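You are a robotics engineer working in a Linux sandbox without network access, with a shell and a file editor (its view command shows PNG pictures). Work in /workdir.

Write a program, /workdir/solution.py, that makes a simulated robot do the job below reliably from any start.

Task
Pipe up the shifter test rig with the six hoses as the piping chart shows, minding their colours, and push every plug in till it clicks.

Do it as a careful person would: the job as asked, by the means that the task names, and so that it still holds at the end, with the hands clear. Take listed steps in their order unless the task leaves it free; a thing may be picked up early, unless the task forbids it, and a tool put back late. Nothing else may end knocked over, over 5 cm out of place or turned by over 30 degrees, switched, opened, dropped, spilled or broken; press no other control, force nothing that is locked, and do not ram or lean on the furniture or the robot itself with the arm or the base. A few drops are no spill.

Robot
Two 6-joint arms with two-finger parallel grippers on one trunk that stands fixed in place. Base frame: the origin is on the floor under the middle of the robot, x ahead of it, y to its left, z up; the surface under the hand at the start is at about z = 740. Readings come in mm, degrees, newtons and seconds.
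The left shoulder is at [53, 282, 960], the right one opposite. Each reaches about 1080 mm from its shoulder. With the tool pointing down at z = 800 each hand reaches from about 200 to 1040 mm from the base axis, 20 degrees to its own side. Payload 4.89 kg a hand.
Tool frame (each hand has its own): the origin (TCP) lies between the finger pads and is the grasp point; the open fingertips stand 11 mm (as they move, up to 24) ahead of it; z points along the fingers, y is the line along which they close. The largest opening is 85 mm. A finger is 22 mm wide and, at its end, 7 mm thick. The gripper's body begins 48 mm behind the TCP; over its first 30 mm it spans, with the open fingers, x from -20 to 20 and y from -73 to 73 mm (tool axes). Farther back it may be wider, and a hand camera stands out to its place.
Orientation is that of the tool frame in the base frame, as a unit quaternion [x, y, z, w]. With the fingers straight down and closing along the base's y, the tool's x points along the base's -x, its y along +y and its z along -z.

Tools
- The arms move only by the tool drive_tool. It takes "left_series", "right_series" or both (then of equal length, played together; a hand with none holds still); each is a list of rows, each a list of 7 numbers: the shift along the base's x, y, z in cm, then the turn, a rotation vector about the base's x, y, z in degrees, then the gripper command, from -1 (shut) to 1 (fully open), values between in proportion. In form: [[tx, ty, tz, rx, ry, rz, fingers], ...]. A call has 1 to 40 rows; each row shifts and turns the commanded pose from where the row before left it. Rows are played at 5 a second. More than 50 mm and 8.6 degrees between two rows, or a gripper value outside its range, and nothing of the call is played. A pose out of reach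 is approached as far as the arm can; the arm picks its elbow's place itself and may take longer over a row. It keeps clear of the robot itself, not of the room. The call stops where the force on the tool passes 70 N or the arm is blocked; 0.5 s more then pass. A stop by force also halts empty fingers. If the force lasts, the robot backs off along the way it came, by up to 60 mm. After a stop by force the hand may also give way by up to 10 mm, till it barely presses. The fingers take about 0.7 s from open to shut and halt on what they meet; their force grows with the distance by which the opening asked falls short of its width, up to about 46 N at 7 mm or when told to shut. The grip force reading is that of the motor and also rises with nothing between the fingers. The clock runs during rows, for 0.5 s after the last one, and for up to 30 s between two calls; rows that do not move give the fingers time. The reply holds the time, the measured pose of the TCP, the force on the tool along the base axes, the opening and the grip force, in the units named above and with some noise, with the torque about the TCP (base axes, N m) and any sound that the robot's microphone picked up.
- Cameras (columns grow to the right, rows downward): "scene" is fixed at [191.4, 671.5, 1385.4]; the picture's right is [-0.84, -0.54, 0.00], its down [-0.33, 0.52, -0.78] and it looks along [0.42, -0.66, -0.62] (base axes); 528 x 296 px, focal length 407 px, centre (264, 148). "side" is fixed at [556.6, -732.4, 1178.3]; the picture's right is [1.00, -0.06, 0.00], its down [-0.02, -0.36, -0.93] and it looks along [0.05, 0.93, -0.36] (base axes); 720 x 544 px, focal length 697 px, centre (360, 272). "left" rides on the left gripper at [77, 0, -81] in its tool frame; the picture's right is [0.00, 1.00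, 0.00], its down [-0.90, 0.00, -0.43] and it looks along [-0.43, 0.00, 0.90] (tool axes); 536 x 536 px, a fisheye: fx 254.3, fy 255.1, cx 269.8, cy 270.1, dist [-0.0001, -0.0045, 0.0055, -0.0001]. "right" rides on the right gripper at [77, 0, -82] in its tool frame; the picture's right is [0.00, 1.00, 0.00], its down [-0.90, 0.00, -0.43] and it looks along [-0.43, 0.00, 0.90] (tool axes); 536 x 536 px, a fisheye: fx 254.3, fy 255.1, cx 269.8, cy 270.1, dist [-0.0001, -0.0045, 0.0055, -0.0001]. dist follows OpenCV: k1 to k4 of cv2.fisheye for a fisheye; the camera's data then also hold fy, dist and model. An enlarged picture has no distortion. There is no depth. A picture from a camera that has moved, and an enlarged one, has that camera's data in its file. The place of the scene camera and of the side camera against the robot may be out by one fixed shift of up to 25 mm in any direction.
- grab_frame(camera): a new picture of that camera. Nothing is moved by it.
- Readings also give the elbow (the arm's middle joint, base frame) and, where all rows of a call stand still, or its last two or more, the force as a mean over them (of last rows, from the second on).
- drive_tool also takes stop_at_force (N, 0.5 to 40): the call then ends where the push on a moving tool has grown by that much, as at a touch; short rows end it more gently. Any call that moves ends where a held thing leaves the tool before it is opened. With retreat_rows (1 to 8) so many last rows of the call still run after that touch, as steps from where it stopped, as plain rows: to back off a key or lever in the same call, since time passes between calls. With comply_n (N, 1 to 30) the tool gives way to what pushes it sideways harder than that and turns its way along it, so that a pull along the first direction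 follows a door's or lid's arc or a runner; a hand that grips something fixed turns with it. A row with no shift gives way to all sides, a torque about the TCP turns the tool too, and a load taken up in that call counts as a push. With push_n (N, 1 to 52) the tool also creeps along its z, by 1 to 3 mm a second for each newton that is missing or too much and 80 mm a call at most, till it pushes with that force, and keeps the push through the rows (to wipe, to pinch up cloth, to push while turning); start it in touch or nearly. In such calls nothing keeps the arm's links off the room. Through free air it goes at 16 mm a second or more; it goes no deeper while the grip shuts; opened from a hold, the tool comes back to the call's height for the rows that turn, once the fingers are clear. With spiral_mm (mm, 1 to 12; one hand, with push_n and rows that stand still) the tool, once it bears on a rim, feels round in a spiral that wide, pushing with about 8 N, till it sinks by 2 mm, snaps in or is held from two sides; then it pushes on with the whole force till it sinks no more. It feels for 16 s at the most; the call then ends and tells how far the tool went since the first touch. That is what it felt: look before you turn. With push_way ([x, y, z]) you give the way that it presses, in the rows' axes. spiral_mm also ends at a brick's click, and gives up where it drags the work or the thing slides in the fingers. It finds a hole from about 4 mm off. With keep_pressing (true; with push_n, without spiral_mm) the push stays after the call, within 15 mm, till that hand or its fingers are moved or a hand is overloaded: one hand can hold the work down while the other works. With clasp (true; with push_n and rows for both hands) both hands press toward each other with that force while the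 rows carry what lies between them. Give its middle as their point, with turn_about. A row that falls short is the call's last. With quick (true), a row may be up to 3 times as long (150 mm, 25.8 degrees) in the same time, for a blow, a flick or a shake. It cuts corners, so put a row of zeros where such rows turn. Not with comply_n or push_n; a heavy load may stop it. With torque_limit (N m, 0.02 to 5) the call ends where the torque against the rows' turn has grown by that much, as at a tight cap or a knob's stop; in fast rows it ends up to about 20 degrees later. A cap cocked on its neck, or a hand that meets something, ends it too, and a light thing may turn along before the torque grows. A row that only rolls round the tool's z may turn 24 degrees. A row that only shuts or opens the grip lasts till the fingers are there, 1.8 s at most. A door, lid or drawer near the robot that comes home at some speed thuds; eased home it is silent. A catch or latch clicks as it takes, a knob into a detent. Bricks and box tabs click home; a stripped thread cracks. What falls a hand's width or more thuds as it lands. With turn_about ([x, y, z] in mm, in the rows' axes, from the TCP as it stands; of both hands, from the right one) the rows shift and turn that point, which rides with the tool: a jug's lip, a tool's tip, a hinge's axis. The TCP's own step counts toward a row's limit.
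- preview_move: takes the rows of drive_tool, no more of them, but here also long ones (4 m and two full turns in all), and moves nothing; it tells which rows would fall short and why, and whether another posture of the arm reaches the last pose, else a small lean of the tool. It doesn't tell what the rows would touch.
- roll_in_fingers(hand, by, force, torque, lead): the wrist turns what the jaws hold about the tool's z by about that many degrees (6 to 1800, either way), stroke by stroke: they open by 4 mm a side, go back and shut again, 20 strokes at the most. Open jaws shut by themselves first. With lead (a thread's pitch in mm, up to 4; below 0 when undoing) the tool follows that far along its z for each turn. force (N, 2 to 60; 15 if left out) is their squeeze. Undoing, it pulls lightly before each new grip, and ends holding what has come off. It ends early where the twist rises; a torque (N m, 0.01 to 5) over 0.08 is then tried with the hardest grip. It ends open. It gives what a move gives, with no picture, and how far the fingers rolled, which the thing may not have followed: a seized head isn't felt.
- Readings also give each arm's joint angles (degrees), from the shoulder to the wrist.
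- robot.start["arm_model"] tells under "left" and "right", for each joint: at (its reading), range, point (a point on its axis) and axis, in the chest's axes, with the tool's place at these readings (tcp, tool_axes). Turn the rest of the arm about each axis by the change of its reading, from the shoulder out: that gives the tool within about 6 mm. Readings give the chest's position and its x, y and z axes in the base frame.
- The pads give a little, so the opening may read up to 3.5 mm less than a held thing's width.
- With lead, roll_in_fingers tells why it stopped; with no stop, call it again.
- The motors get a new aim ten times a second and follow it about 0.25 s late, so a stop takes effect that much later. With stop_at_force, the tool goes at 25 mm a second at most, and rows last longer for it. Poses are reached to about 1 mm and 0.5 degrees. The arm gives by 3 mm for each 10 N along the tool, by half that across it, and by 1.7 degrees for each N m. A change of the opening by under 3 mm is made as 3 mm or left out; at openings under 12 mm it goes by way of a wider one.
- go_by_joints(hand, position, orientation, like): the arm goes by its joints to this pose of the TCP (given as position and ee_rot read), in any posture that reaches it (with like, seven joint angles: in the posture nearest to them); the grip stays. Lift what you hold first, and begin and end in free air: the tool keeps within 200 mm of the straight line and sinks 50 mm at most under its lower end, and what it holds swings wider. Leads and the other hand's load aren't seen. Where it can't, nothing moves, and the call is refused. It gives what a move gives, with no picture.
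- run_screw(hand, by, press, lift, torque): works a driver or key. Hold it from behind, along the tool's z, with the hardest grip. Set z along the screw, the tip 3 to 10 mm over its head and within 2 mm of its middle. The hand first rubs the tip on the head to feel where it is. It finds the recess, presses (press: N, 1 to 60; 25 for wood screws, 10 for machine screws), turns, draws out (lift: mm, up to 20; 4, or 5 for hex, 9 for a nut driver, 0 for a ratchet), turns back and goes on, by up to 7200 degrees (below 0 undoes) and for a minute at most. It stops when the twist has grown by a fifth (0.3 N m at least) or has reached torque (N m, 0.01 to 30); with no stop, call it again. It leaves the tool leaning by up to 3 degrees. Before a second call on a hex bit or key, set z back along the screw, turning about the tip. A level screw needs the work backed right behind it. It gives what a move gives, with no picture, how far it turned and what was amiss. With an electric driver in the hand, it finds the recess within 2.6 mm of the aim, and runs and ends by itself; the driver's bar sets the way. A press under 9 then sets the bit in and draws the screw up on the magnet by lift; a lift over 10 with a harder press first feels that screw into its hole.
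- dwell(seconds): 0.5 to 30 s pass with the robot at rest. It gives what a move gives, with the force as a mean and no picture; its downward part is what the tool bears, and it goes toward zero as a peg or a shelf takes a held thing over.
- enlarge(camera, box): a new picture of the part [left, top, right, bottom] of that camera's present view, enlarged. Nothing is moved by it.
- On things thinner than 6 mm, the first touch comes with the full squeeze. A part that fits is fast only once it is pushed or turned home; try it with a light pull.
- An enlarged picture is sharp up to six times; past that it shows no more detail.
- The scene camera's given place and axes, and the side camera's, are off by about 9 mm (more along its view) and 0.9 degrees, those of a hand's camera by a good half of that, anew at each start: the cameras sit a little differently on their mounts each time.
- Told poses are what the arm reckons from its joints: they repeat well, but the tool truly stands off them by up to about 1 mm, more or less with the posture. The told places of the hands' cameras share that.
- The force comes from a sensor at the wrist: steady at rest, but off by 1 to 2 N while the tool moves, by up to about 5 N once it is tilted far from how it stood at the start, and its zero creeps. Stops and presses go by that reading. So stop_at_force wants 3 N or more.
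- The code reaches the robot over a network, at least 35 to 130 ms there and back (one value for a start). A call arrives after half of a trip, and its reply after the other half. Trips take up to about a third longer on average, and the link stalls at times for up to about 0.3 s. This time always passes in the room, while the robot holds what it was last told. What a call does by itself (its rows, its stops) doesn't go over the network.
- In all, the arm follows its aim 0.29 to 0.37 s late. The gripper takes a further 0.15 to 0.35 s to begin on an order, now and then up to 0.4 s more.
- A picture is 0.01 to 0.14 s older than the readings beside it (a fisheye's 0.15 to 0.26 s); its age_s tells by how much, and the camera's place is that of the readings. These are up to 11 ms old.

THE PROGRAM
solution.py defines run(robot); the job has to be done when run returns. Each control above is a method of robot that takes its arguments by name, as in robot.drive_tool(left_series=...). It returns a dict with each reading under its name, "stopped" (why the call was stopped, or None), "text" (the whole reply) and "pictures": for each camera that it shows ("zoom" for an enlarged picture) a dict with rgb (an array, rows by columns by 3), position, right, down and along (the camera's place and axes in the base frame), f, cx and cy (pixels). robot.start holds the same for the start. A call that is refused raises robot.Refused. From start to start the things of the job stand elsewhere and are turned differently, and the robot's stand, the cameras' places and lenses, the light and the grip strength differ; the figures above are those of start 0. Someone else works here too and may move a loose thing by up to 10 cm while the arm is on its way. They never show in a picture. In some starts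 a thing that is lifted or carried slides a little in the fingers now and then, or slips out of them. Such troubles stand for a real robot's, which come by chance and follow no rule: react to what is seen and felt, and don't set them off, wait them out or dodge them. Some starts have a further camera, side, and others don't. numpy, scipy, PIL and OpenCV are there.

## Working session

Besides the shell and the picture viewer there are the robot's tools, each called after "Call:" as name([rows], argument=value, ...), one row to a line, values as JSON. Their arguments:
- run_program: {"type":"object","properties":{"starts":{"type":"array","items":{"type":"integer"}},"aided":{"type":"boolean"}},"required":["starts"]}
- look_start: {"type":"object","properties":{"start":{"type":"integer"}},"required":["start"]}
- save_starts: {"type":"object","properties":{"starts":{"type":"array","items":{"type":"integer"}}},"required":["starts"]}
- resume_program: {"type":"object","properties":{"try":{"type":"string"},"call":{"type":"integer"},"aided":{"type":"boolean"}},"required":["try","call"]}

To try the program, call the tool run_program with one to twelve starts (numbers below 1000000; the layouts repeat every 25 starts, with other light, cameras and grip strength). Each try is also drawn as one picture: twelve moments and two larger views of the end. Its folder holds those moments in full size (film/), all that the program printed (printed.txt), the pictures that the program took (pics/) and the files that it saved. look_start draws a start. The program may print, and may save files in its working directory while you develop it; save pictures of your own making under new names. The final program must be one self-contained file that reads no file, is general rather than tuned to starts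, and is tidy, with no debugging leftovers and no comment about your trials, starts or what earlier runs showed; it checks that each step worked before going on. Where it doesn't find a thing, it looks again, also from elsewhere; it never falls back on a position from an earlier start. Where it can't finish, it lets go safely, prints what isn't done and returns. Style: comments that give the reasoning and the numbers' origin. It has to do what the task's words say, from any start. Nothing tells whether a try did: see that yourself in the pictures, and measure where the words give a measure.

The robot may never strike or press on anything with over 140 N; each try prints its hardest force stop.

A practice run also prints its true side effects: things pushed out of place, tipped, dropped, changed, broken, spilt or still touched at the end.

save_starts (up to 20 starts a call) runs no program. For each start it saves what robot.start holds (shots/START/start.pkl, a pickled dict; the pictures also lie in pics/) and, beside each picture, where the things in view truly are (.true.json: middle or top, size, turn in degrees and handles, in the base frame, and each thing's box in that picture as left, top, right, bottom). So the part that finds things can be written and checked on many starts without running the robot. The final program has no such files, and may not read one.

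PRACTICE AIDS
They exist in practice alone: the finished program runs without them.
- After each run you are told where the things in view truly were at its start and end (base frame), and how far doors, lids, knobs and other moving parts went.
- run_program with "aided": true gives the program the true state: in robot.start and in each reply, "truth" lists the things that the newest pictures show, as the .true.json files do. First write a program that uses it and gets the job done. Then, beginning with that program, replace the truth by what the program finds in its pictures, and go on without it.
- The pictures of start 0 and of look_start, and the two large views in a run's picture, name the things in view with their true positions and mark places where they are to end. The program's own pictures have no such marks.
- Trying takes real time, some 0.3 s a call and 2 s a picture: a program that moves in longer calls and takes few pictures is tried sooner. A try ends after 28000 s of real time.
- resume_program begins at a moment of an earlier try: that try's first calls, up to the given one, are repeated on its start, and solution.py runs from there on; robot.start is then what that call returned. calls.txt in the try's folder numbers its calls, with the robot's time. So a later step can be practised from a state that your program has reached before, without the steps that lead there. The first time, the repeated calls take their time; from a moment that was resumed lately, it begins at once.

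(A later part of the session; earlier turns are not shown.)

```bash
cd /workdir && cat src/c_hose.py
```

```text
COLOURS = ("red", "yellow", "blue")
MATE = {PORTS[a]: PORTS[b] for _, inner, outer in CHART for a, b in ((inner, outer), (outer, inner))}
TRACE_STEP = 4.0


def hose_strengths(rgb, wood):
    """For each pixel, how much of red, yellow and blue hose it holds: 0 is bare wood and 1 the full colour.

    Against the wood, in log (red-green, blue-green), red measures (0.86, 0.28), yellow (0, -0.87), blue (-0.88, 0.82)
    and steel (-0.17, 0.33). Near-black pixels have no usable colour.
    """
    colours = log_colours(rgb)
    red, blue = colours[..., 1] - wood[1], colours[..., 2] - wood[2]
    lit = ramp(cv2.GaussianBlur(rgb, (0, 0), 1.0).max(axis=-1).astype(np.float32), 22.0, 40.0)
    maps = [red / 0.86, (-blue - 1.3 * np.maximum(red, -0.1)) / 0.87, np.minimum(-red / 0.88, (blue - red) / 1.7)]
    return (np.maximum(np.stack(maps, axis=-1), 0.0) * lit[..., None]).astype(np.float32)


def hose_colours(strengths):
    """How surely (0 to 1) each pixel lies inside a plug's outline, which is where its colour is about half there.

    Blur and overexposure pale the colours, so the strongest patch of each in the picture is taken as its full value.
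    """
    full = np.clip(cv2.blur(strengths, (7, 7)).max(axis=(0, 1)), 0.35, 0.87)
    return ramp(strengths / full, 0.36, 0.68)


class Plug:
    """A plug: its colour, the point where the hose enters it, and the heading of its nipple."""

    def __init__(self, colour, rear, yaw, rise=0.0):
        self.colour, self.rear, self.yaw, self.rise = colour, np.array(rear, float), wrap(yaw), rise
        self.axis, self.side = heading(yaw, rise), heading(yaw + 90)
        self.frame = np.array([self.axis, self.side, np.cross(self.axis, self.side)])
        self.middle = self.point(BARREL_END / 2)

    def point(self, along):
        return self.rear + np.multiply.outer(along, self.axis)

    def values(self):
        return np.r_[self.middle, self.yaw, self.rise]

    def with_values(self, values):
        return Plug(self.colour, values[:3] - BARREL_END / 2 * heading(*values[3:]), *values[3:])

    def moved(self, old_pose, new_pose):
        """Where it is after the hand that holds it went from one (position, turn) to another."""
        swing = new_pose[1] * old_pose[1].inv()
        axis = swing.apply(self.axis)
        rear = new_pose[0] + swing.apply(self.rear - old_pose[0])
        return Plug(self.colour, rear, yaw_of(axis), np.degrees(np.arcsin(axis[2])))

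    def outline(self, view):
        """Points along the coloured part's outline, in the plug's own frame, and the outward normals in the picture."""
        turns = np.linspace(0, 2 * np.pi, 36, endpoint=False)
        rings = np.concatenate([np.column_stack([np.full(36, along), radius * np.cos(turns), radius * np.sin(turns)])
                                for along, radius in ((0, REAR_RADIUS), (TAPER, BARREL_RADIUS), (BARREL_END, BARREL_RADIUS))])
        pixels = view.project(self.rear + rings @ self.frame)
        hull = cv2.convexHull(pixels.astype(np.float32), returnPoints=False).ravel()
        points, normals = [], []
        for a, b in zip(hull, np.roll(hull, -1)):
            count = max(1, int(np.linalg.norm(rings[b] - rings[a]) / 1.2))
            normal = unit((pixels[b] - pixels[a])[::-1] * [1, -1])
            normal = normal * np.sign(normal @ (pixels[a] - pixels.mean(axis=0)))
            points += [rings[a] + (rings[b] - rings[a]) * (k + 0.5) / count for k in range(count)]
            normals += [normal] * count
        points, normals = np.array(points), np.array(normals)
        free = (points[:, 0] > 0.5) | (abs(points[:, 1]) > HOSE_RADIUS + 0.7)       # the hose hides the rest
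        return points[free], normals[free]


def fit_plug(plug, sights, spread, first_reach=6.0, keep_range=False):
    """Fit a plug's coloured outline to the colour edges in [(view, hose colour maps)].

    spread is how far (x, y, z, yaw, rise) may be expected to differ from the plug given; keep_range holds its
    distance from the camera. Returns the fitted plug and the share of its outline that lies on an edge in the worst view.
    """
    ray = unit(plug.middle - sights[0][0].position) * (20.0 if keep_range else 0.0)
    own = COLOURS.index(plug.colour)
    prior = values = plug.values()
    for reach in (first_reach, first_reach, 3.0, 2.0, 1.2, 1.0):
        steps, width = np.arange(-reach - 1, reach + 1.01, 0.125), 8
        now, matches = plug.with_values(values), []
        for view, maps in sights:
            points, normals = now.outline(view)
            scale = np.linalg.norm(view.project(now.middle + view.axes[0]) - view.project(now.middle))
            pixels = view.project(now.rear + points @ now.frame)
            profiles = sample(maps, pixels[:, None] + normals[:, None] * steps[:, None] * scale)
            mine, other = profiles[..., own], np.delete(profiles, own, axis=-1).max(axis=-1)
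            sums = np.cumsum(mine, axis=1)
            drop = (2 * sums[:, width:-width] - sums[:, :-2 * width] - sums[:, 2 * width:]) / width
            where = steps[width:-width] + 0.0625
            best = (drop * (1 - 0.3 * (where / reach) ** 2)).argmax(axis=1)
            rows = np.arange(len(best))
            # An edge against another hose may be that hose's edge, so it is left out.
            hidden = other[rows, best + width + 5] > 0.5
            good = (drop[rows, best] > 0.4) & ~hidden
            edges = pixels + normals * where[best, None] * scale
            matches.append((view, points[good], normals[good] / scale, edges[good], max((~hidden).sum(), len(best) / 2)))

        def misses(trial):
            moved = plug.with_values(trial)
            return [((view.project(moved.rear + points @ moved.frame) - edges) * normals).sum(axis=1)
                    for view, points, normals, edges, _ in matches]

        def cost(trial):       # neighbouring edge points err together, so each counts for little
            edge = np.concatenate(misses(trial)) / (0.15 * reach + 0.1)
            return np.r_[edge / np.sqrt(1 + abs(edge)), (trial - prior) / spread, (trial - prior)[:3] @ ray]

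        values = least_squares(cost, values, max_nfev=8).x
    share = min((abs(miss) < 0.6).sum() / match[4] for miss, match in zip(misses(values), matches))
    return plug.with_values(values), share


def plug_templates():
    """For headings 10 degrees apart, at 1 mm a pixel: the areas inside a plug, on its hose, on its nut and beside it."""
    x, y = np.meshgrid(np.arange(-26.0, 27), np.arange(-26.0, 27))
    for yaw in range(-180, 180, 10):
        c, s = heading(yaw)[:2]
        along, across = x * c + y * s + BARREL_END / 2, abs(y * c - x * s)
        radius = np.interp(along, [0, TAPER], [REAR_RADIUS, BARREL_RADIUS])
        areas = [(along > 1) & (along < BARREL_END - 1.5) & (across < radius - 1.2),
                 (along > -11) & (along < -2) & (across < 1.6),
                 (along > BARREL_END + 2) & (along < NUT_END + 2) & (across < 5),
                 (along > -7) & (along < BARREL_END) & (abs(across - np.where(along < -1, 3.5, radius) - 3) < 1.3)]
        yield yaw, [(area / area.sum()).astype(np.float32) for area in areas]


PLUG_TEMPLATES = list(plug_templates())


class Hose:
    """A hose as a map shows it: the plug it was followed from, the plug at its other end (or None) and its course.

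    seat is the offset of the port that holds the first plug, or None for a loose hose.
    """

    def __init__(self, table_map, first, second, path, seat=None):
        self.map, self.first, self.second, self.path, self.seat = table_map, first, second, path, seat
        self.colour = first.colour
        self.plugs = [plug for plug in (first, second) if plug]
        self.bend = path[min(len(path) - 1, int(HOSE_LENGTH / 2 / TRACE_STEP))] if second is None else path[len(path) // 2]
        self.yaw = yaw_of(np.mean([plug.middle for plug in self.plugs], axis=0) - self.bend)
        self.points = np.concatenate([path] + [plug.point(np.arange(0.0, PLUG_LENGTH + 1, 5.0)) for plug in self.plugs])
        distances, offsets = table_map.hand.rig.local(self.points)
        self.nearest, self.farthest, self.offset = distances.min(), distances.max(), offsets.mean()

    def overlaps(self):
        """Whether a hose of another colour crosses or touches it. Hoses of one colour never lie side by side."""
        return any(np.linalg.norm(self.points[:, None] - other.points, axis=-1).min() < 7.0
                   for other in self.map.hoses if other.colour != self.colour)

    def is_neat(self):
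        """Whether it lies as an open U with both plugs toward the rig. Any other shape may get a twist when carried."""
        rig = self.map.hand.rig
        if self.second is None or self.overlaps() or any(abs(wrap(plug.yaw - rig.yaw)) > 48 for plug in self.plugs):
            return False
        return 0 < (self.end_on(1).middle - self.end_on(-1).middle) @ rig.left < 150

    def end_on(self, sign):
        """The plug on the left (+1) or right (-1) leg of the U, told by the way it bends, so also where its legs cross."""
        steps = np.diff(self.path, axis=0)
        bends_left = np.cross(steps[:-1], steps[1:])[:, 2].sum() > 0
        return self.first if bends_left == (sign > 0) else self.second


class TableMap:
    """One picture laid onto the level at which plugs lie, at 1 mm a pixel, with x along the columns."""

    def __init__(self, view, hand, low, high):
        self.view, self.hand, self.level = view, hand, hand.table + PLUG_REST
        self.origin = np.array([low[0], low[1], self.level])
        self.points = grid(self.origin, heading(0), heading(90), np.arange(high[0] - low[0]), np.arange(high[1] - low[1]))
        strengths = view.sample(hose_strengths(view.rgb, hand.wood), self.points)
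        distance, offset = hand.rig.local(self.points)
        strengths[distance < -PLATE_FRONT - 20] = 0                                  # the chart has all three colours,
        strengths[(distance < 3 - PLATE_FRONT) & (abs(offset) < 310), 2] = 0         # the plate is blue,
        strengths[offset > 480] = 0                                                  # and the tray holds red and brass parts
        strengths = cv2.morphologyEx(strengths, cv2.MORPH_TOPHAT, np.ones((41, 41), np.uint8))     # nothing that wide is hose
        self.colours = hose_colours(strengths)
        # Blur leaves a thin hose as little as a quarter of its colour; against its own crest it still stands out.
        soft = cv2.GaussianBlur(strengths, (0, 0), 1.2)
        self.crests = ramp(soft, 0.08, 0.2) * soft / np.maximum(cv2.dilate(soft, np.ones((7, 7), np.uint8)), 0.01)
        self.hoses = []

    def read_hoses(self, seated):
        """Find the hoses that are loose or in one port only; seated gives the colour in each port that is done."""
        rig, found = self.hand.rig, []
        for colour in COLOURS:
            fixed = {offset: rig.seated_plug(offset, colour) for offset in seated if seated[offset] == colour}
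            loose = [plug for plug in self.find_plugs(colour)
                     if all(np.linalg.norm(self.pixel(plug.middle) - self.pixel(f.middle)) > 22 for f in fixed.values())]
            starts = [(plug, offset) for offset, plug in fixed.items() if MATE[offset] not in seated and self.holds(plug.rear)]
            paired, single = [], []
            for plug, seat in starts + [(plug, None) for plug in loose]:
                if plug not in paired:
                    other, path = self.trace(plug, [p for p in loose if p is not plug and p not in paired])
                    (found if other else single).append(Hose(self, plug, other, path, seat))
                    paired += [plug, other] if other else []
            found += [hose for hose in single if hose.first not in paired]
        self.hoses = found
        return found

    def holds(self, point):
        return bool(np.all((self.pixel(point) > 0) & (self.pixel(point) < self.colours.shape[1::-1])))

    def crowding(self, centre, yaw, opening, colour, radius, plug=None):
        """How much (0 to 1) of the ground under the fingers is covered by other things than what they are to take.

        That is a piece of hose or a plug, of this colour and radius, at centre.
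        """
        across = np.arange(-opening / 2 - FINGER_THICKNESS - 1, opening / 2 + FINGER_THICKNESS + 1.1)
        ground = grid(centre, heading(yaw), heading(yaw + 90), np.arange(-PAD_WIDTH / 2 - 1, PAD_WIDTH / 2 + 1.1), across)
        colours = ramp(sample(self.crests, self.pixel(ground)), 0.6, 0.9)
        colours[abs(across) < radius + 3, :, COLOURS.index(colour)] = 0
        covered = colours.max(axis=-1)
        # A plug stops a finger that only grazes it, and at its height the finger is 3 mm thicker than at the tip.
        for other in (p for hose in self.hoses for p in hose.plugs if p is not plug):
            for along, size in ((7, 7.5), (13, 7.5), (19, 7.5), (25, 8.5), (30, 8.5), (37, 3.5), (42, 3.5)):
                covered[np.linalg.norm(ground - other.point(along), axis=-1) < size + 3] = 5.0
        return float(covered.mean())

    def pixel(self, points):
        """Where points of any height appear in the map."""
        rays = np.asarray(points, float) - self.view.position
        level = self.view.position + rays * ((self.level - self.view.position[2]) / rays[..., 2:])
        return (level - self.origin)[..., :2]

    def find_plugs(self, colour):
        """Thick patches of a colour with a hose at one end and none at the other, the clearest first."""
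        own, crest = (np.ascontiguousarray(m[..., COLOURS.index(colour)]) for m in (self.colours, self.crests))
        covered = np.maximum(own, 0.75 * self.colours.max(axis=-1))                  # another hose may lie across it
        thick = cv2.blur(covered, (9, 9)) * (cv2.blur(own, (11, 11)) > 0.4)
        labels, _ = ndimage.label(ndimage.binary_dilation(thick > 0.78, iterations=4))
        found = []
        for box in ndimage.find_objects(labels):
            box = tuple(slice(max(s.start - 26, 0), s.stop + 26) for s in box)
            scores = []
            for _, (inside, hose, nut, beside) in PLUG_TEMPLATES:
                fill = cv2.filter2D(covered[box], -1, inside, borderType=cv2.BORDER_CONSTANT)
                rest = cv2.filter2D(own[box], -1, 0.3 * inside - 0.5 * nut - 0.4 * beside, borderType=cv2.BORDER_CONSTANT)
                tail = cv2.filter2D(crest[box], -1, hose, borderType=cv2.BORDER_CONSTANT)
                scores.append(np.where(fill > 0.8, 0.4 * fill + rest + 0.3 * tail, 0.0))
            best, which = np.max(scores, axis=0), np.argmax(scores, axis=0)
            for row, column in zip(*np.nonzero((best == ndimage.maximum_filter(best, 13)) & (best > 0.55))):
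                found.append((best[row, column], self.points[box][row, column], PLUG_TEMPLATES[which[row, column]][0]))
        plugs = []
        for _, middle, yaw in sorted(found, key=lambda f: -f[0]):
            if all(np.linalg.norm(middle - p.middle) > 12 for p in plugs):
                plugs.append(Plug(colour, middle - BARREL_END / 2 * heading(yaw), yaw))
        return plugs

    def trace(self, plug, others):
        """Follow a plug's hose to one of the other plugs: (that plug, the hose's points), or (None, what was followed).

        A beam of paths advances step by step. Bends cost, so a path keeps straight on where hoses cross.
        """
        ridge = np.maximum(self.crests[..., COLOURS.index(plug.colour)], 0.6 * self.crests.max(axis=-1))
        start, behind = self.pixel(plug.point(np.array([0.0, -5.0])))
        ends = [self.pixel(p.point(np.array([0.0, 5.0]))) for p in others]
        paths = start + np.linspace(-3, 3, 7)[:, None, None] * plug.side[:2]
        angles, costs = np.full(7, np.arctan2(*(behind - start)[::-1])), np.zeros(7)
        bends, best, sure = np.radians([-24, -15, -8, -3, 0, 3, 8, 15, 24]), (20.0, None, None), paths[3]
        for count in range(1, 100):
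            new_angles = (angles[:, None] + bends).ravel()
            parent = np.repeat(np.arange(len(angles)), len(bends))
            tips = paths[parent, -1] + TRACE_STEP * np.column_stack([np.cos(new_angles), np.sin(new_angles)])
            new_costs = costs[parent] + 0.9 - np.minimum(sample(ridge, tips), 0.9) + np.tile(2.0 * bends ** 2, len(angles))
            order = np.argsort(new_costs)
            cells = np.column_stack([tips / 2.0, new_angles / 0.15]).round() @ [1e6, 1e3, 1.0]
            keep = order[np.sort(np.unique(cells[order], return_index=True)[1])[:250]]
            paths = np.concatenate([paths[parent[keep]], tips[keep, None]], axis=1)
            angles, costs = new_angles[keep], new_costs[keep]
            if costs[0] > best[0]:
                break
            on_hose = sample(ridge, paths[0]) > 0.45
            if on_hose[-1] and np.convolve(~on_hose, np.ones(4)).max() < 4 and count * TRACE_STEP < HOSE_LENGTH:
                sure = paths[0]
            for other, (rear, ahead) in zip(others, ends):
                there = (np.linalg.norm(paths[:, -1] - rear, axis=1) < 5) & (np.cos(angles - np.arctan2(*(ahead - rear)[::-1])) > 0.7)
                if there.any() and count * TRACE_STEP > 0.7 * HOSE_LENGTH:
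                    cost = costs[there].min() + (abs(count * TRACE_STEP - HOSE_LENGTH) / 25) ** 2
                    if cost < best[0]:
                        best = (cost, other, paths[there][0])
        path = sure if best[1] is None else best[2]
        return best[1], self.origin + np.column_stack([path, np.zeros(len(path))])
```

```bash
cd /workdir && cat src/d_work.py
```

```text
GRASP_POINT = 13.5             # from a plug's rear: the pads then hold the barrel and leave the nut free
PLUG_OPENING, HOSE_OPENING = 22.0, 16.0        # a few mm of play a side, and little room taken
CLEAR = 0.035                  # share of the ground under the fingers that blur alone may colour
TRAVEL_HEIGHT = 130.0          # of the TCP: the fingertips then pass over the rig, which is 90 mm high
CARRY_HEIGHT = 68.0            # of a carried plug: the fingertips then pass over the plugs in the ports
GIVE = 0.31                    # mm that the arm gives for each N
SAG = 1.0                      # the hand sinks that much under a push, so it aims that much high
# The bore takes a nipple from about 2 mm off. Its height is what the camera above it sees worst.
PROBES = [(0, 0), (0, -3), (0, 3), (2.5, 0), (-2.5, 0), (0, -6), (0, 6)]
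MOST_YAW, MOST_SWING = 140.0, 100.0            # the wrist turns by 175 degrees either way, and the shoulder takes up to 35
GENTLE = 7.0                   # a hose weighs next to nothing, so this much force means that something is caught


def feel_table(hand, spots):
    """Touch down with the shut fingers at one spot after another until two agree on the table's height.

    A single touch might have landed on a hose.
    """
    hand.opening, heights = 0.0, []
    hand.go(spots[0] + 175 * UP, tool_turn(), rest=0)
    for spot in spots:
        hand.go(spot + (FINGER_REACH + 20) * UP)
        hand.shift(-50 * UP, step=2, rest=0, stop_at_force=4)
        if hand.stopped:
            heights = sorted(heights + [hand.position[2] - FINGER_REACH])
        hand.shift(25 * UP, rest=0)
        if len(heights) > 1 and heights[1] - heights[0] < 1.0:
            hand.table = heights[0]
            note('table', heights)  #DEV
            return True
    return False


def calibrate(hand, rough):
    """Find the ports, and with them how the hand's camera sits, from five sides. True if the views agree."""
    hand.rig = Rig([*rough.middle[:2], hand.table + PORT_HEIGHT], rough.yaw)
    hand.opening, hand.mount, pictures = FULL_GAP, np.zeros(6), []
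    rise(hand)
    for offset, yaw, lean, back, up, width in [(110, 0, 25, 110, 140, 130), (110, 35, 22, 70, 100, 130),
                                               (110, -35, 22, 70, 100, 130), (190, 0, 15, 50, 75, 95), (60, 0, 15, 50, 75, 95)]:
        rig, offset = hand.rig, offset * hand.sign
        hand.go(rig.port(offset) - back * heading(rig.yaw + yaw) + up * UP, tool_turn(rig.yaw + yaw, lean), rest=3)
        view = hand.look_at([rig.port(offset - width), rig.port(offset + width)])
        bores = find_bores(view, rig, 35 if len(pictures) < 3 else 10)
        pictures.append((view.picture, bores))
        if bores:
            hand.rig, hand.mount, _ = fit_rig_and_mount([p for p in pictures if p[1]], rig, hand.mount)
    sightings = [(p, find_bores(View(p, hand.mount), hand.rig, 4)) for p, _ in pictures]
    sightings = [s for s in sightings if s[1]]
    if len(sightings) < 4:
        return False
    hand.rig, hand.mount, miss = fit_rig_and_mount(sightings, hand.rig, hand.mount)
    note('calibrated', hand.side, hand.table, hand.rig.middle, hand.rig.yaw, hand.mount[3:], round(miss, 2), [len(s[1]) for s in sightings])  #DEV
    return miss < 0.6


def rise(hand):
    """Straight up to where the hand may move freely."""
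    if hand.aim[2] < hand.table + TRAVEL_HEIGHT - 1:
        hand.go(np.array([*hand.aim[:2], hand.table + TRAVEL_HEIGHT]), rest=0)


def survey(hand, distance, offset, height, seated):
    """Map the table with the camera that high over a place. A slight lean puts the fingers out of the picture."""
    rise(hand)
    rig, turn = hand.rig, tool_turn(hand.rig.yaw, -8.0)
    hand.opening = FULL_GAP
    hand.go(rig.spot(distance, offset, height) - turn.apply(hand.camera_offset), turn, rest=4)
    corners = [rig.spot(max(distance + a * height, -25), offset + b * height) for a in (-0.66, 0.8) for b in (-0.85, 0.85)]
    table_map = TableMap(hand.look(), hand, np.min(corners, axis=0).round(), np.max(corners, axis=0).round())
    table_map.read_hoses(seated)
    keep_map(table_map)  #DEV
    return table_map


def sight_of(hand, plug):
    view = hand.look_at(grid(plug.middle, plug.axis, plug.side, [-35, 40], [-35, 35]))
    return view, hose_colours(hose_strengths(view.rgb, hand.wood))


def close_on(hand, position, turn, width):
    """Lower the open fingers from just above to this pose and shut them. True if they hold something that wide."""
    hand.go(position + 14 * UP, turn, step=8, rest=0, stop_at_force=GENTLE)
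    if not hand.stopped:
        hand.go(position, turn, step=3, rest=2, stop_at_force=5)
    state(hand, '  lowered')  #DEV
    if hand.position[2] < position[2] + 1.5:
        opening = hand.opening
        hand.set_opening(0.0)
        state(hand, '  shut')  #DEV
        if abs(hand.gap - width) < 1.6:
            hand.misses.clear()
            return True
        hand.set_opening(opening)
    hand.misses.append(position)
    rise(hand)
    return False


def misses_near(hand, position, radius):
    return sum(np.linalg.norm((miss - position)[:2]) < radius for miss in hand.misses)


def let_go(hand, opening):
    hand.set_opening(opening)
    rise(hand)


def hose_pose(hand, point, yaw):
    """The pose for pinching a hose: the fingertips have to reach below its middle, 2 mm over the table."""
    shoulder = np.array([55.0, 420.0 * hand.sign])             # the arm can't fold to less than 285 mm from here
    away = point[:2] - shoulder
    return np.r_[shoulder + unit(away) * max(np.linalg.norm(away), 290.0), hand.table + FINGER_REACH + 0.7], tool_turn(yaw)


def plug_pose(plug):
    """The pose for taking a plug: the fingertips reach 5 mm below its axis, which is 2 mm over the table."""
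    return plug.point(GRASP_POINT) + (FINGER_REACH - 5.0) * UP, tool_turn(plug.yaw)


def can_take(table_map, plug, seated):
    hand = table_map.hand
    crowding = table_map.crowding(plug.point(GRASP_POINT), plug.yaw, PLUG_OPENING, plug.colour, BARREL_RADIUS, plug)
    note('  can take', plug.colour, np.array(hand.rig.local(plug.point(45.))), plug.yaw, '%.3f' % crowding, hand.rig.clears(*plug_pose(plug), PLUG_OPENING, seated))  #DEV
    position, turn = plug_pose(plug)
    return (crowding < CLEAR and abs(plug.yaw) < MOST_YAW and misses_near(hand, position, 8.0) < 2
            and hand.rig.clears(position, turn, PLUG_OPENING, seated))


def pinch(hose, wanted, swing, seated):
    """Pinch a hose at the clear place nearest to one of the wanted steps of its path.

    Of the two yaws that fit a place, the one that leaves the wrist room to turn by swing is taken. Returns the
    place and that yaw, or None.
    """
    hand, options = hose.map.hand, []
    for index in range(4, len(hose.path) - 4):
        piece = hose.path[index - 3:index + 4]
        centre = hose.map.view.on_plane(hose.map.view.project(piece.mean(axis=0)), (hand.table + HOSE_RADIUS) * UP)
        yaw = (wrap(2 * yaw_of(piece[-1] - piece[0]) + swing) - swing) / 2
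        if hand.rig.clears(*hose_pose(hand, centre, yaw), HOSE_OPENING, seated):
            crowding = hose.map.crowding(piece.mean(axis=0), yaw, HOSE_OPENING, hose.colour, HOSE_RADIUS + 1)
            detour = abs(index - np.array(wanted)).min() * TRACE_STEP
            options.append((detour / 60 + crowding / CLEAR + misses_near(hand, centre, 18.0), index, centre, yaw))
    if not options:
        return None
    _, index, centre, yaw = min(options, key=lambda option: option[0])
    note('  pinch', hose.colour, 'at', index, 'wanted', wanted, 'of', len(hose.path), 'cost', round(_, 2), 'yaw', yaw)  #DEV
    position, turn = hose_pose(hand, centre, yaw)
    hand.opening = HOSE_OPENING
    hand.place(position + 60 * UP, turn, via=[(position + 110 * UP, turn)])
    return (centre, yaw) if close_on(hand, position, turn, 2 * HOSE_RADIUS) else None


def drag(hand, way, yaw):
    """Lift a pinched hose, take it along [(point on the table, mm above it)] with the hand turned to yaw, and lay it down."""
    poses = [(hand.aim + way[0][1] * UP, None)]
    for point, lift in way + [(way[-1][0], 2.0)]:
        position, turn = hose_pose(hand, point, yaw)
        poses.append((position + lift * UP, turn))
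    hand.follow(poses, step=20, stop_at_force=GENTLE)
    state(hand, '  dragged')  #DEV
    let_go(hand, HOSE_OPENING)


class Grip:
    """A plug in a hand, kept as it was seen at one pose of that hand."""

    def __init__(self, hand, plug):
        # The flat pads centre the barrel between them and turn it parallel to themselves.
        across = hand.turn.apply([0, 1, 0])
        middle = plug.middle - across * ((plug.middle - hand.position) @ across)
        self.hand, self.pose = hand, (hand.position, hand.turn)
        self.plug = plug.with_values(np.r_[middle, yaw_of(across) - 90, plug.rise])

    def now(self):
        return self.plug.moved(self.pose, (self.hand.position, self.hand.turn))

    def holds(self):
        return abs(self.hand.gap - 2 * BARREL_RADIUS) < 2.0

    def depth(self):
        """How far the nipple's tip is past the ports' faces."""
        return -self.hand.rig.local(self.now().point(PLUG_LENGTH))[0]

    def look_again(self):
        """See whether the plug has slid in the fingers, and allow for it. False if it no longer sits fit to be pushed.

        The pads shade the barrel's sides, so its width says nothing about its distance.
        """
        expected = self.now()
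        sight = sight_of(self.hand, expected)
        seen, share = fit_plug(expected, [sight], np.array([4, 1, 4, 1.0, 1.5]), keep_range=True)
        note('  in hand', seen.values() - expected.values(), 'tip', seen.point(45.) - expected.point(45.), round(share, 2))  #DEV
        keep('hand', sight[0].rgb)  #DEV
        self.plug, self.pose = seen, (self.hand.position, self.hand.turn)
        return share > 0.4 and np.linalg.norm(seen.middle - expected.middle) < 6 and abs(seen.rise - expected.rise) < 12

    def pose_for(self, tip):
        """The hand's pose that puts the nipple's tip there, pointing the way that plugs go in."""
        rig = self.hand.rig
        swing = Rotation.from_matrix(np.array([rig.inward, rig.left, UP]).T @ self.plug.frame)
        return tip + swing.apply(self.pose[0] - self.plug.point(PLUG_LENGTH)), swing * self.pose[1]


def take_plug(hand, plug):
    """Measure a plug from two sides, the second time from right above the grasp, and take it. Returns a Grip or None."""
    hand.opening = PLUG_OPENING
    hand.go(plug.middle + 20 * plug.axis + 50 * hand.sign * plug.side + 125 * UP, tool_turn(plug.yaw), rest=3)
    sights = [sight_of(hand, plug)]
    plug, share = fit_plug(plug, sights, np.array([8, 8, 1, 15, 2.0]))
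    if share < 0.3:
        keep('unseen', sights[0][0].rgb)  #DEV
        return None
    position, turn = plug_pose(plug)
    hand.place(position + 60 * UP, turn, via=[(position + 85 * UP, turn)])
    sights.append(sight_of(hand, plug))
    plug, share = fit_plug(plug, sights, np.array([8, 8, 3, 15, 3.0]), first_reach=4.0)
    note('  plug', plug.middle - hand.table * UP, plug.yaw, 'rise', plug.rise, 'share', round(share, 2))  #DEV
    if plug.middle[2] < hand.table + PLUG_REST + 2.5 and abs(plug.rise - PLUG_TILT) < 12:
        # It lies on the table, which tells its height and tilt better than an outline with glints in it does.
        lying = plug.with_values(np.r_[plug.middle[:2], hand.table + PLUG_REST, plug.yaw, PLUG_TILT])
        plug, _ = fit_plug(lying, sights, np.array([8, 8, 0.05, 15, 0.2]), first_reach=2.0)
    if share < 0.45:
        keep('unseen', sights[1][0].rgb)  #DEV
        return None
    return Grip(hand, plug) if close_on(hand, *plug_pose(plug), 2 * BARREL_RADIUS) else None


def carry(grip, offset, swing):
    """Bring a plug over a port's front. It comes in from swing mm to the side, where friction keeps the other plug."""
    hand, rig = grip.hand, grip.hand.rig
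    plug = grip.now()
    distance, _ = rig.local(plug.point(PLUG_LENGTH))
    poses = [(hand.aim + (hand.table + CARRY_HEIGHT - plug.middle[2]) * UP, None)]
    if distance > 160:
        poses.append(grip.pose_for(rig.spot(135, offset + swing, CARRY_HEIGHT)))
    poses += [grip.pose_for(rig.spot(14, offset + side, CARRY_HEIGHT)) for side in (swing, 0)]
    hand.follow(poses, step=20, rest=0, stop_at_force=GENTLE)
    state(hand, '  carried')  #DEV
    return not hand.stopped and grip.holds()


def enter(grip, offset):
    """Line the held plug up with a port and feel its nipple into the bore. True once it is in."""
    hand, rig = grip.hand, grip.hand.rig
    hand.place(*grip.pose_for(rig.spot(11, offset, PORT_HEIGHT + SAG)))
    if not (grip.holds() and grip.look_again()):
        return False
    for side, up in PROBES:
        position, turn = grip.pose_for(rig.spot(3, offset + side, PORT_HEIGHT + SAG + up))
        hand.place(position, turn)
        if not grip.holds():
            break
        hand.shift(12 * rig.inward, step=2, rest=2, stop_at_force=20)
        state(hand, '  probe %s %s depth %.1f' % (side, up, grip.depth()))  #DEV
        if grip.depth() > 2.5 or "snap" in hand.heard:         # the rim would have stopped it at 0
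            return True
        hand.go(position, turn, step=4, rest=0)
    return False


def push_home(grip):
    """Push a plug that is in its bore harder and harder until it clicks, then take the load off. True if it clicked."""
    hand, inward = grip.hand, grip.hand.rig.inward
    for force in (30.0, 42.0, 54.0):                           # push fits go home at 45 N at most
        if "snap" in hand.heard or not grip.holds():
            break
        hand.shift((max(SEAT_DEPTH - grip.depth(), 0.0) + (force + hand.force @ inward) * GIVE) * inward, step=1.5)
        state(hand, '  push depth %.1f' % grip.depth())  #DEV
    clicked = "snap" in hand.heard
    hand.shift((hand.force + 2.0 * inward) * GIVE, step=3)
    state(hand, '  eased')  #DEV
    return clicked


def lay_down(grip):
    """Put a plug that didn't go in onto the table, far enough from the rig to be taken again. One that sticks stays."""
    hand = grip.hand
    if grip.holds():
        hand.shift(-max(grip.depth() + 70, 0.0) * hand.rig.inward, step=5, stop_at_force=15)
    if grip.holds() and grip.depth() < 0:
        hand.shift((hand.table + PLUG_REST + 1 - grip.now().middle[2]) * UP, step=4, stop_at_force=5)
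    state(hand, '  laid down')  #DEV


def see_in_port(hand, colour, offset):
    """The plug of this colour that is in a port, or None if none is seen there from any of three places."""
    rig = hand.rig
    seated = rig.seated_plug(offset, colour)
    rise(hand)
    for back, side in ((20, 0), (-20, 25), (45, -25)):
        hand.opening = PLUG_OPENING + 3
        hand.go(rig.spot(back, offset + side, TRAVEL_HEIGHT), tool_turn(rig.yaw), rest=3)
        sight = sight_of(hand, seated)
        plug, share = fit_plug(seated, [sight], np.array([6, 0.7, 0.1, 1.0, 0.2]), first_reach=8.0)
        note('  seat', colour, offset, plug.values() - seated.values(), round(share, 2))  #DEV
        if share < 0.7 or abs(plug.values() - seated.values())[0] > 1.8: keep('seat', sight[0].rgb)  #DEV
        if share > 0.5:
            return plug
    return None


def push_again(hand, plug):
    """Take hold of a plug that stands out of its port and push it home."""
    position, turn = plug_pose(plug)
    hand.place(position + 45 * UP, turn)
    if close_on(hand, position, turn, 2 * BARREL_RADIUS):
        push_home(Grip(hand, plug))
        let_go(hand, PLUG_OPENING + 3)
```

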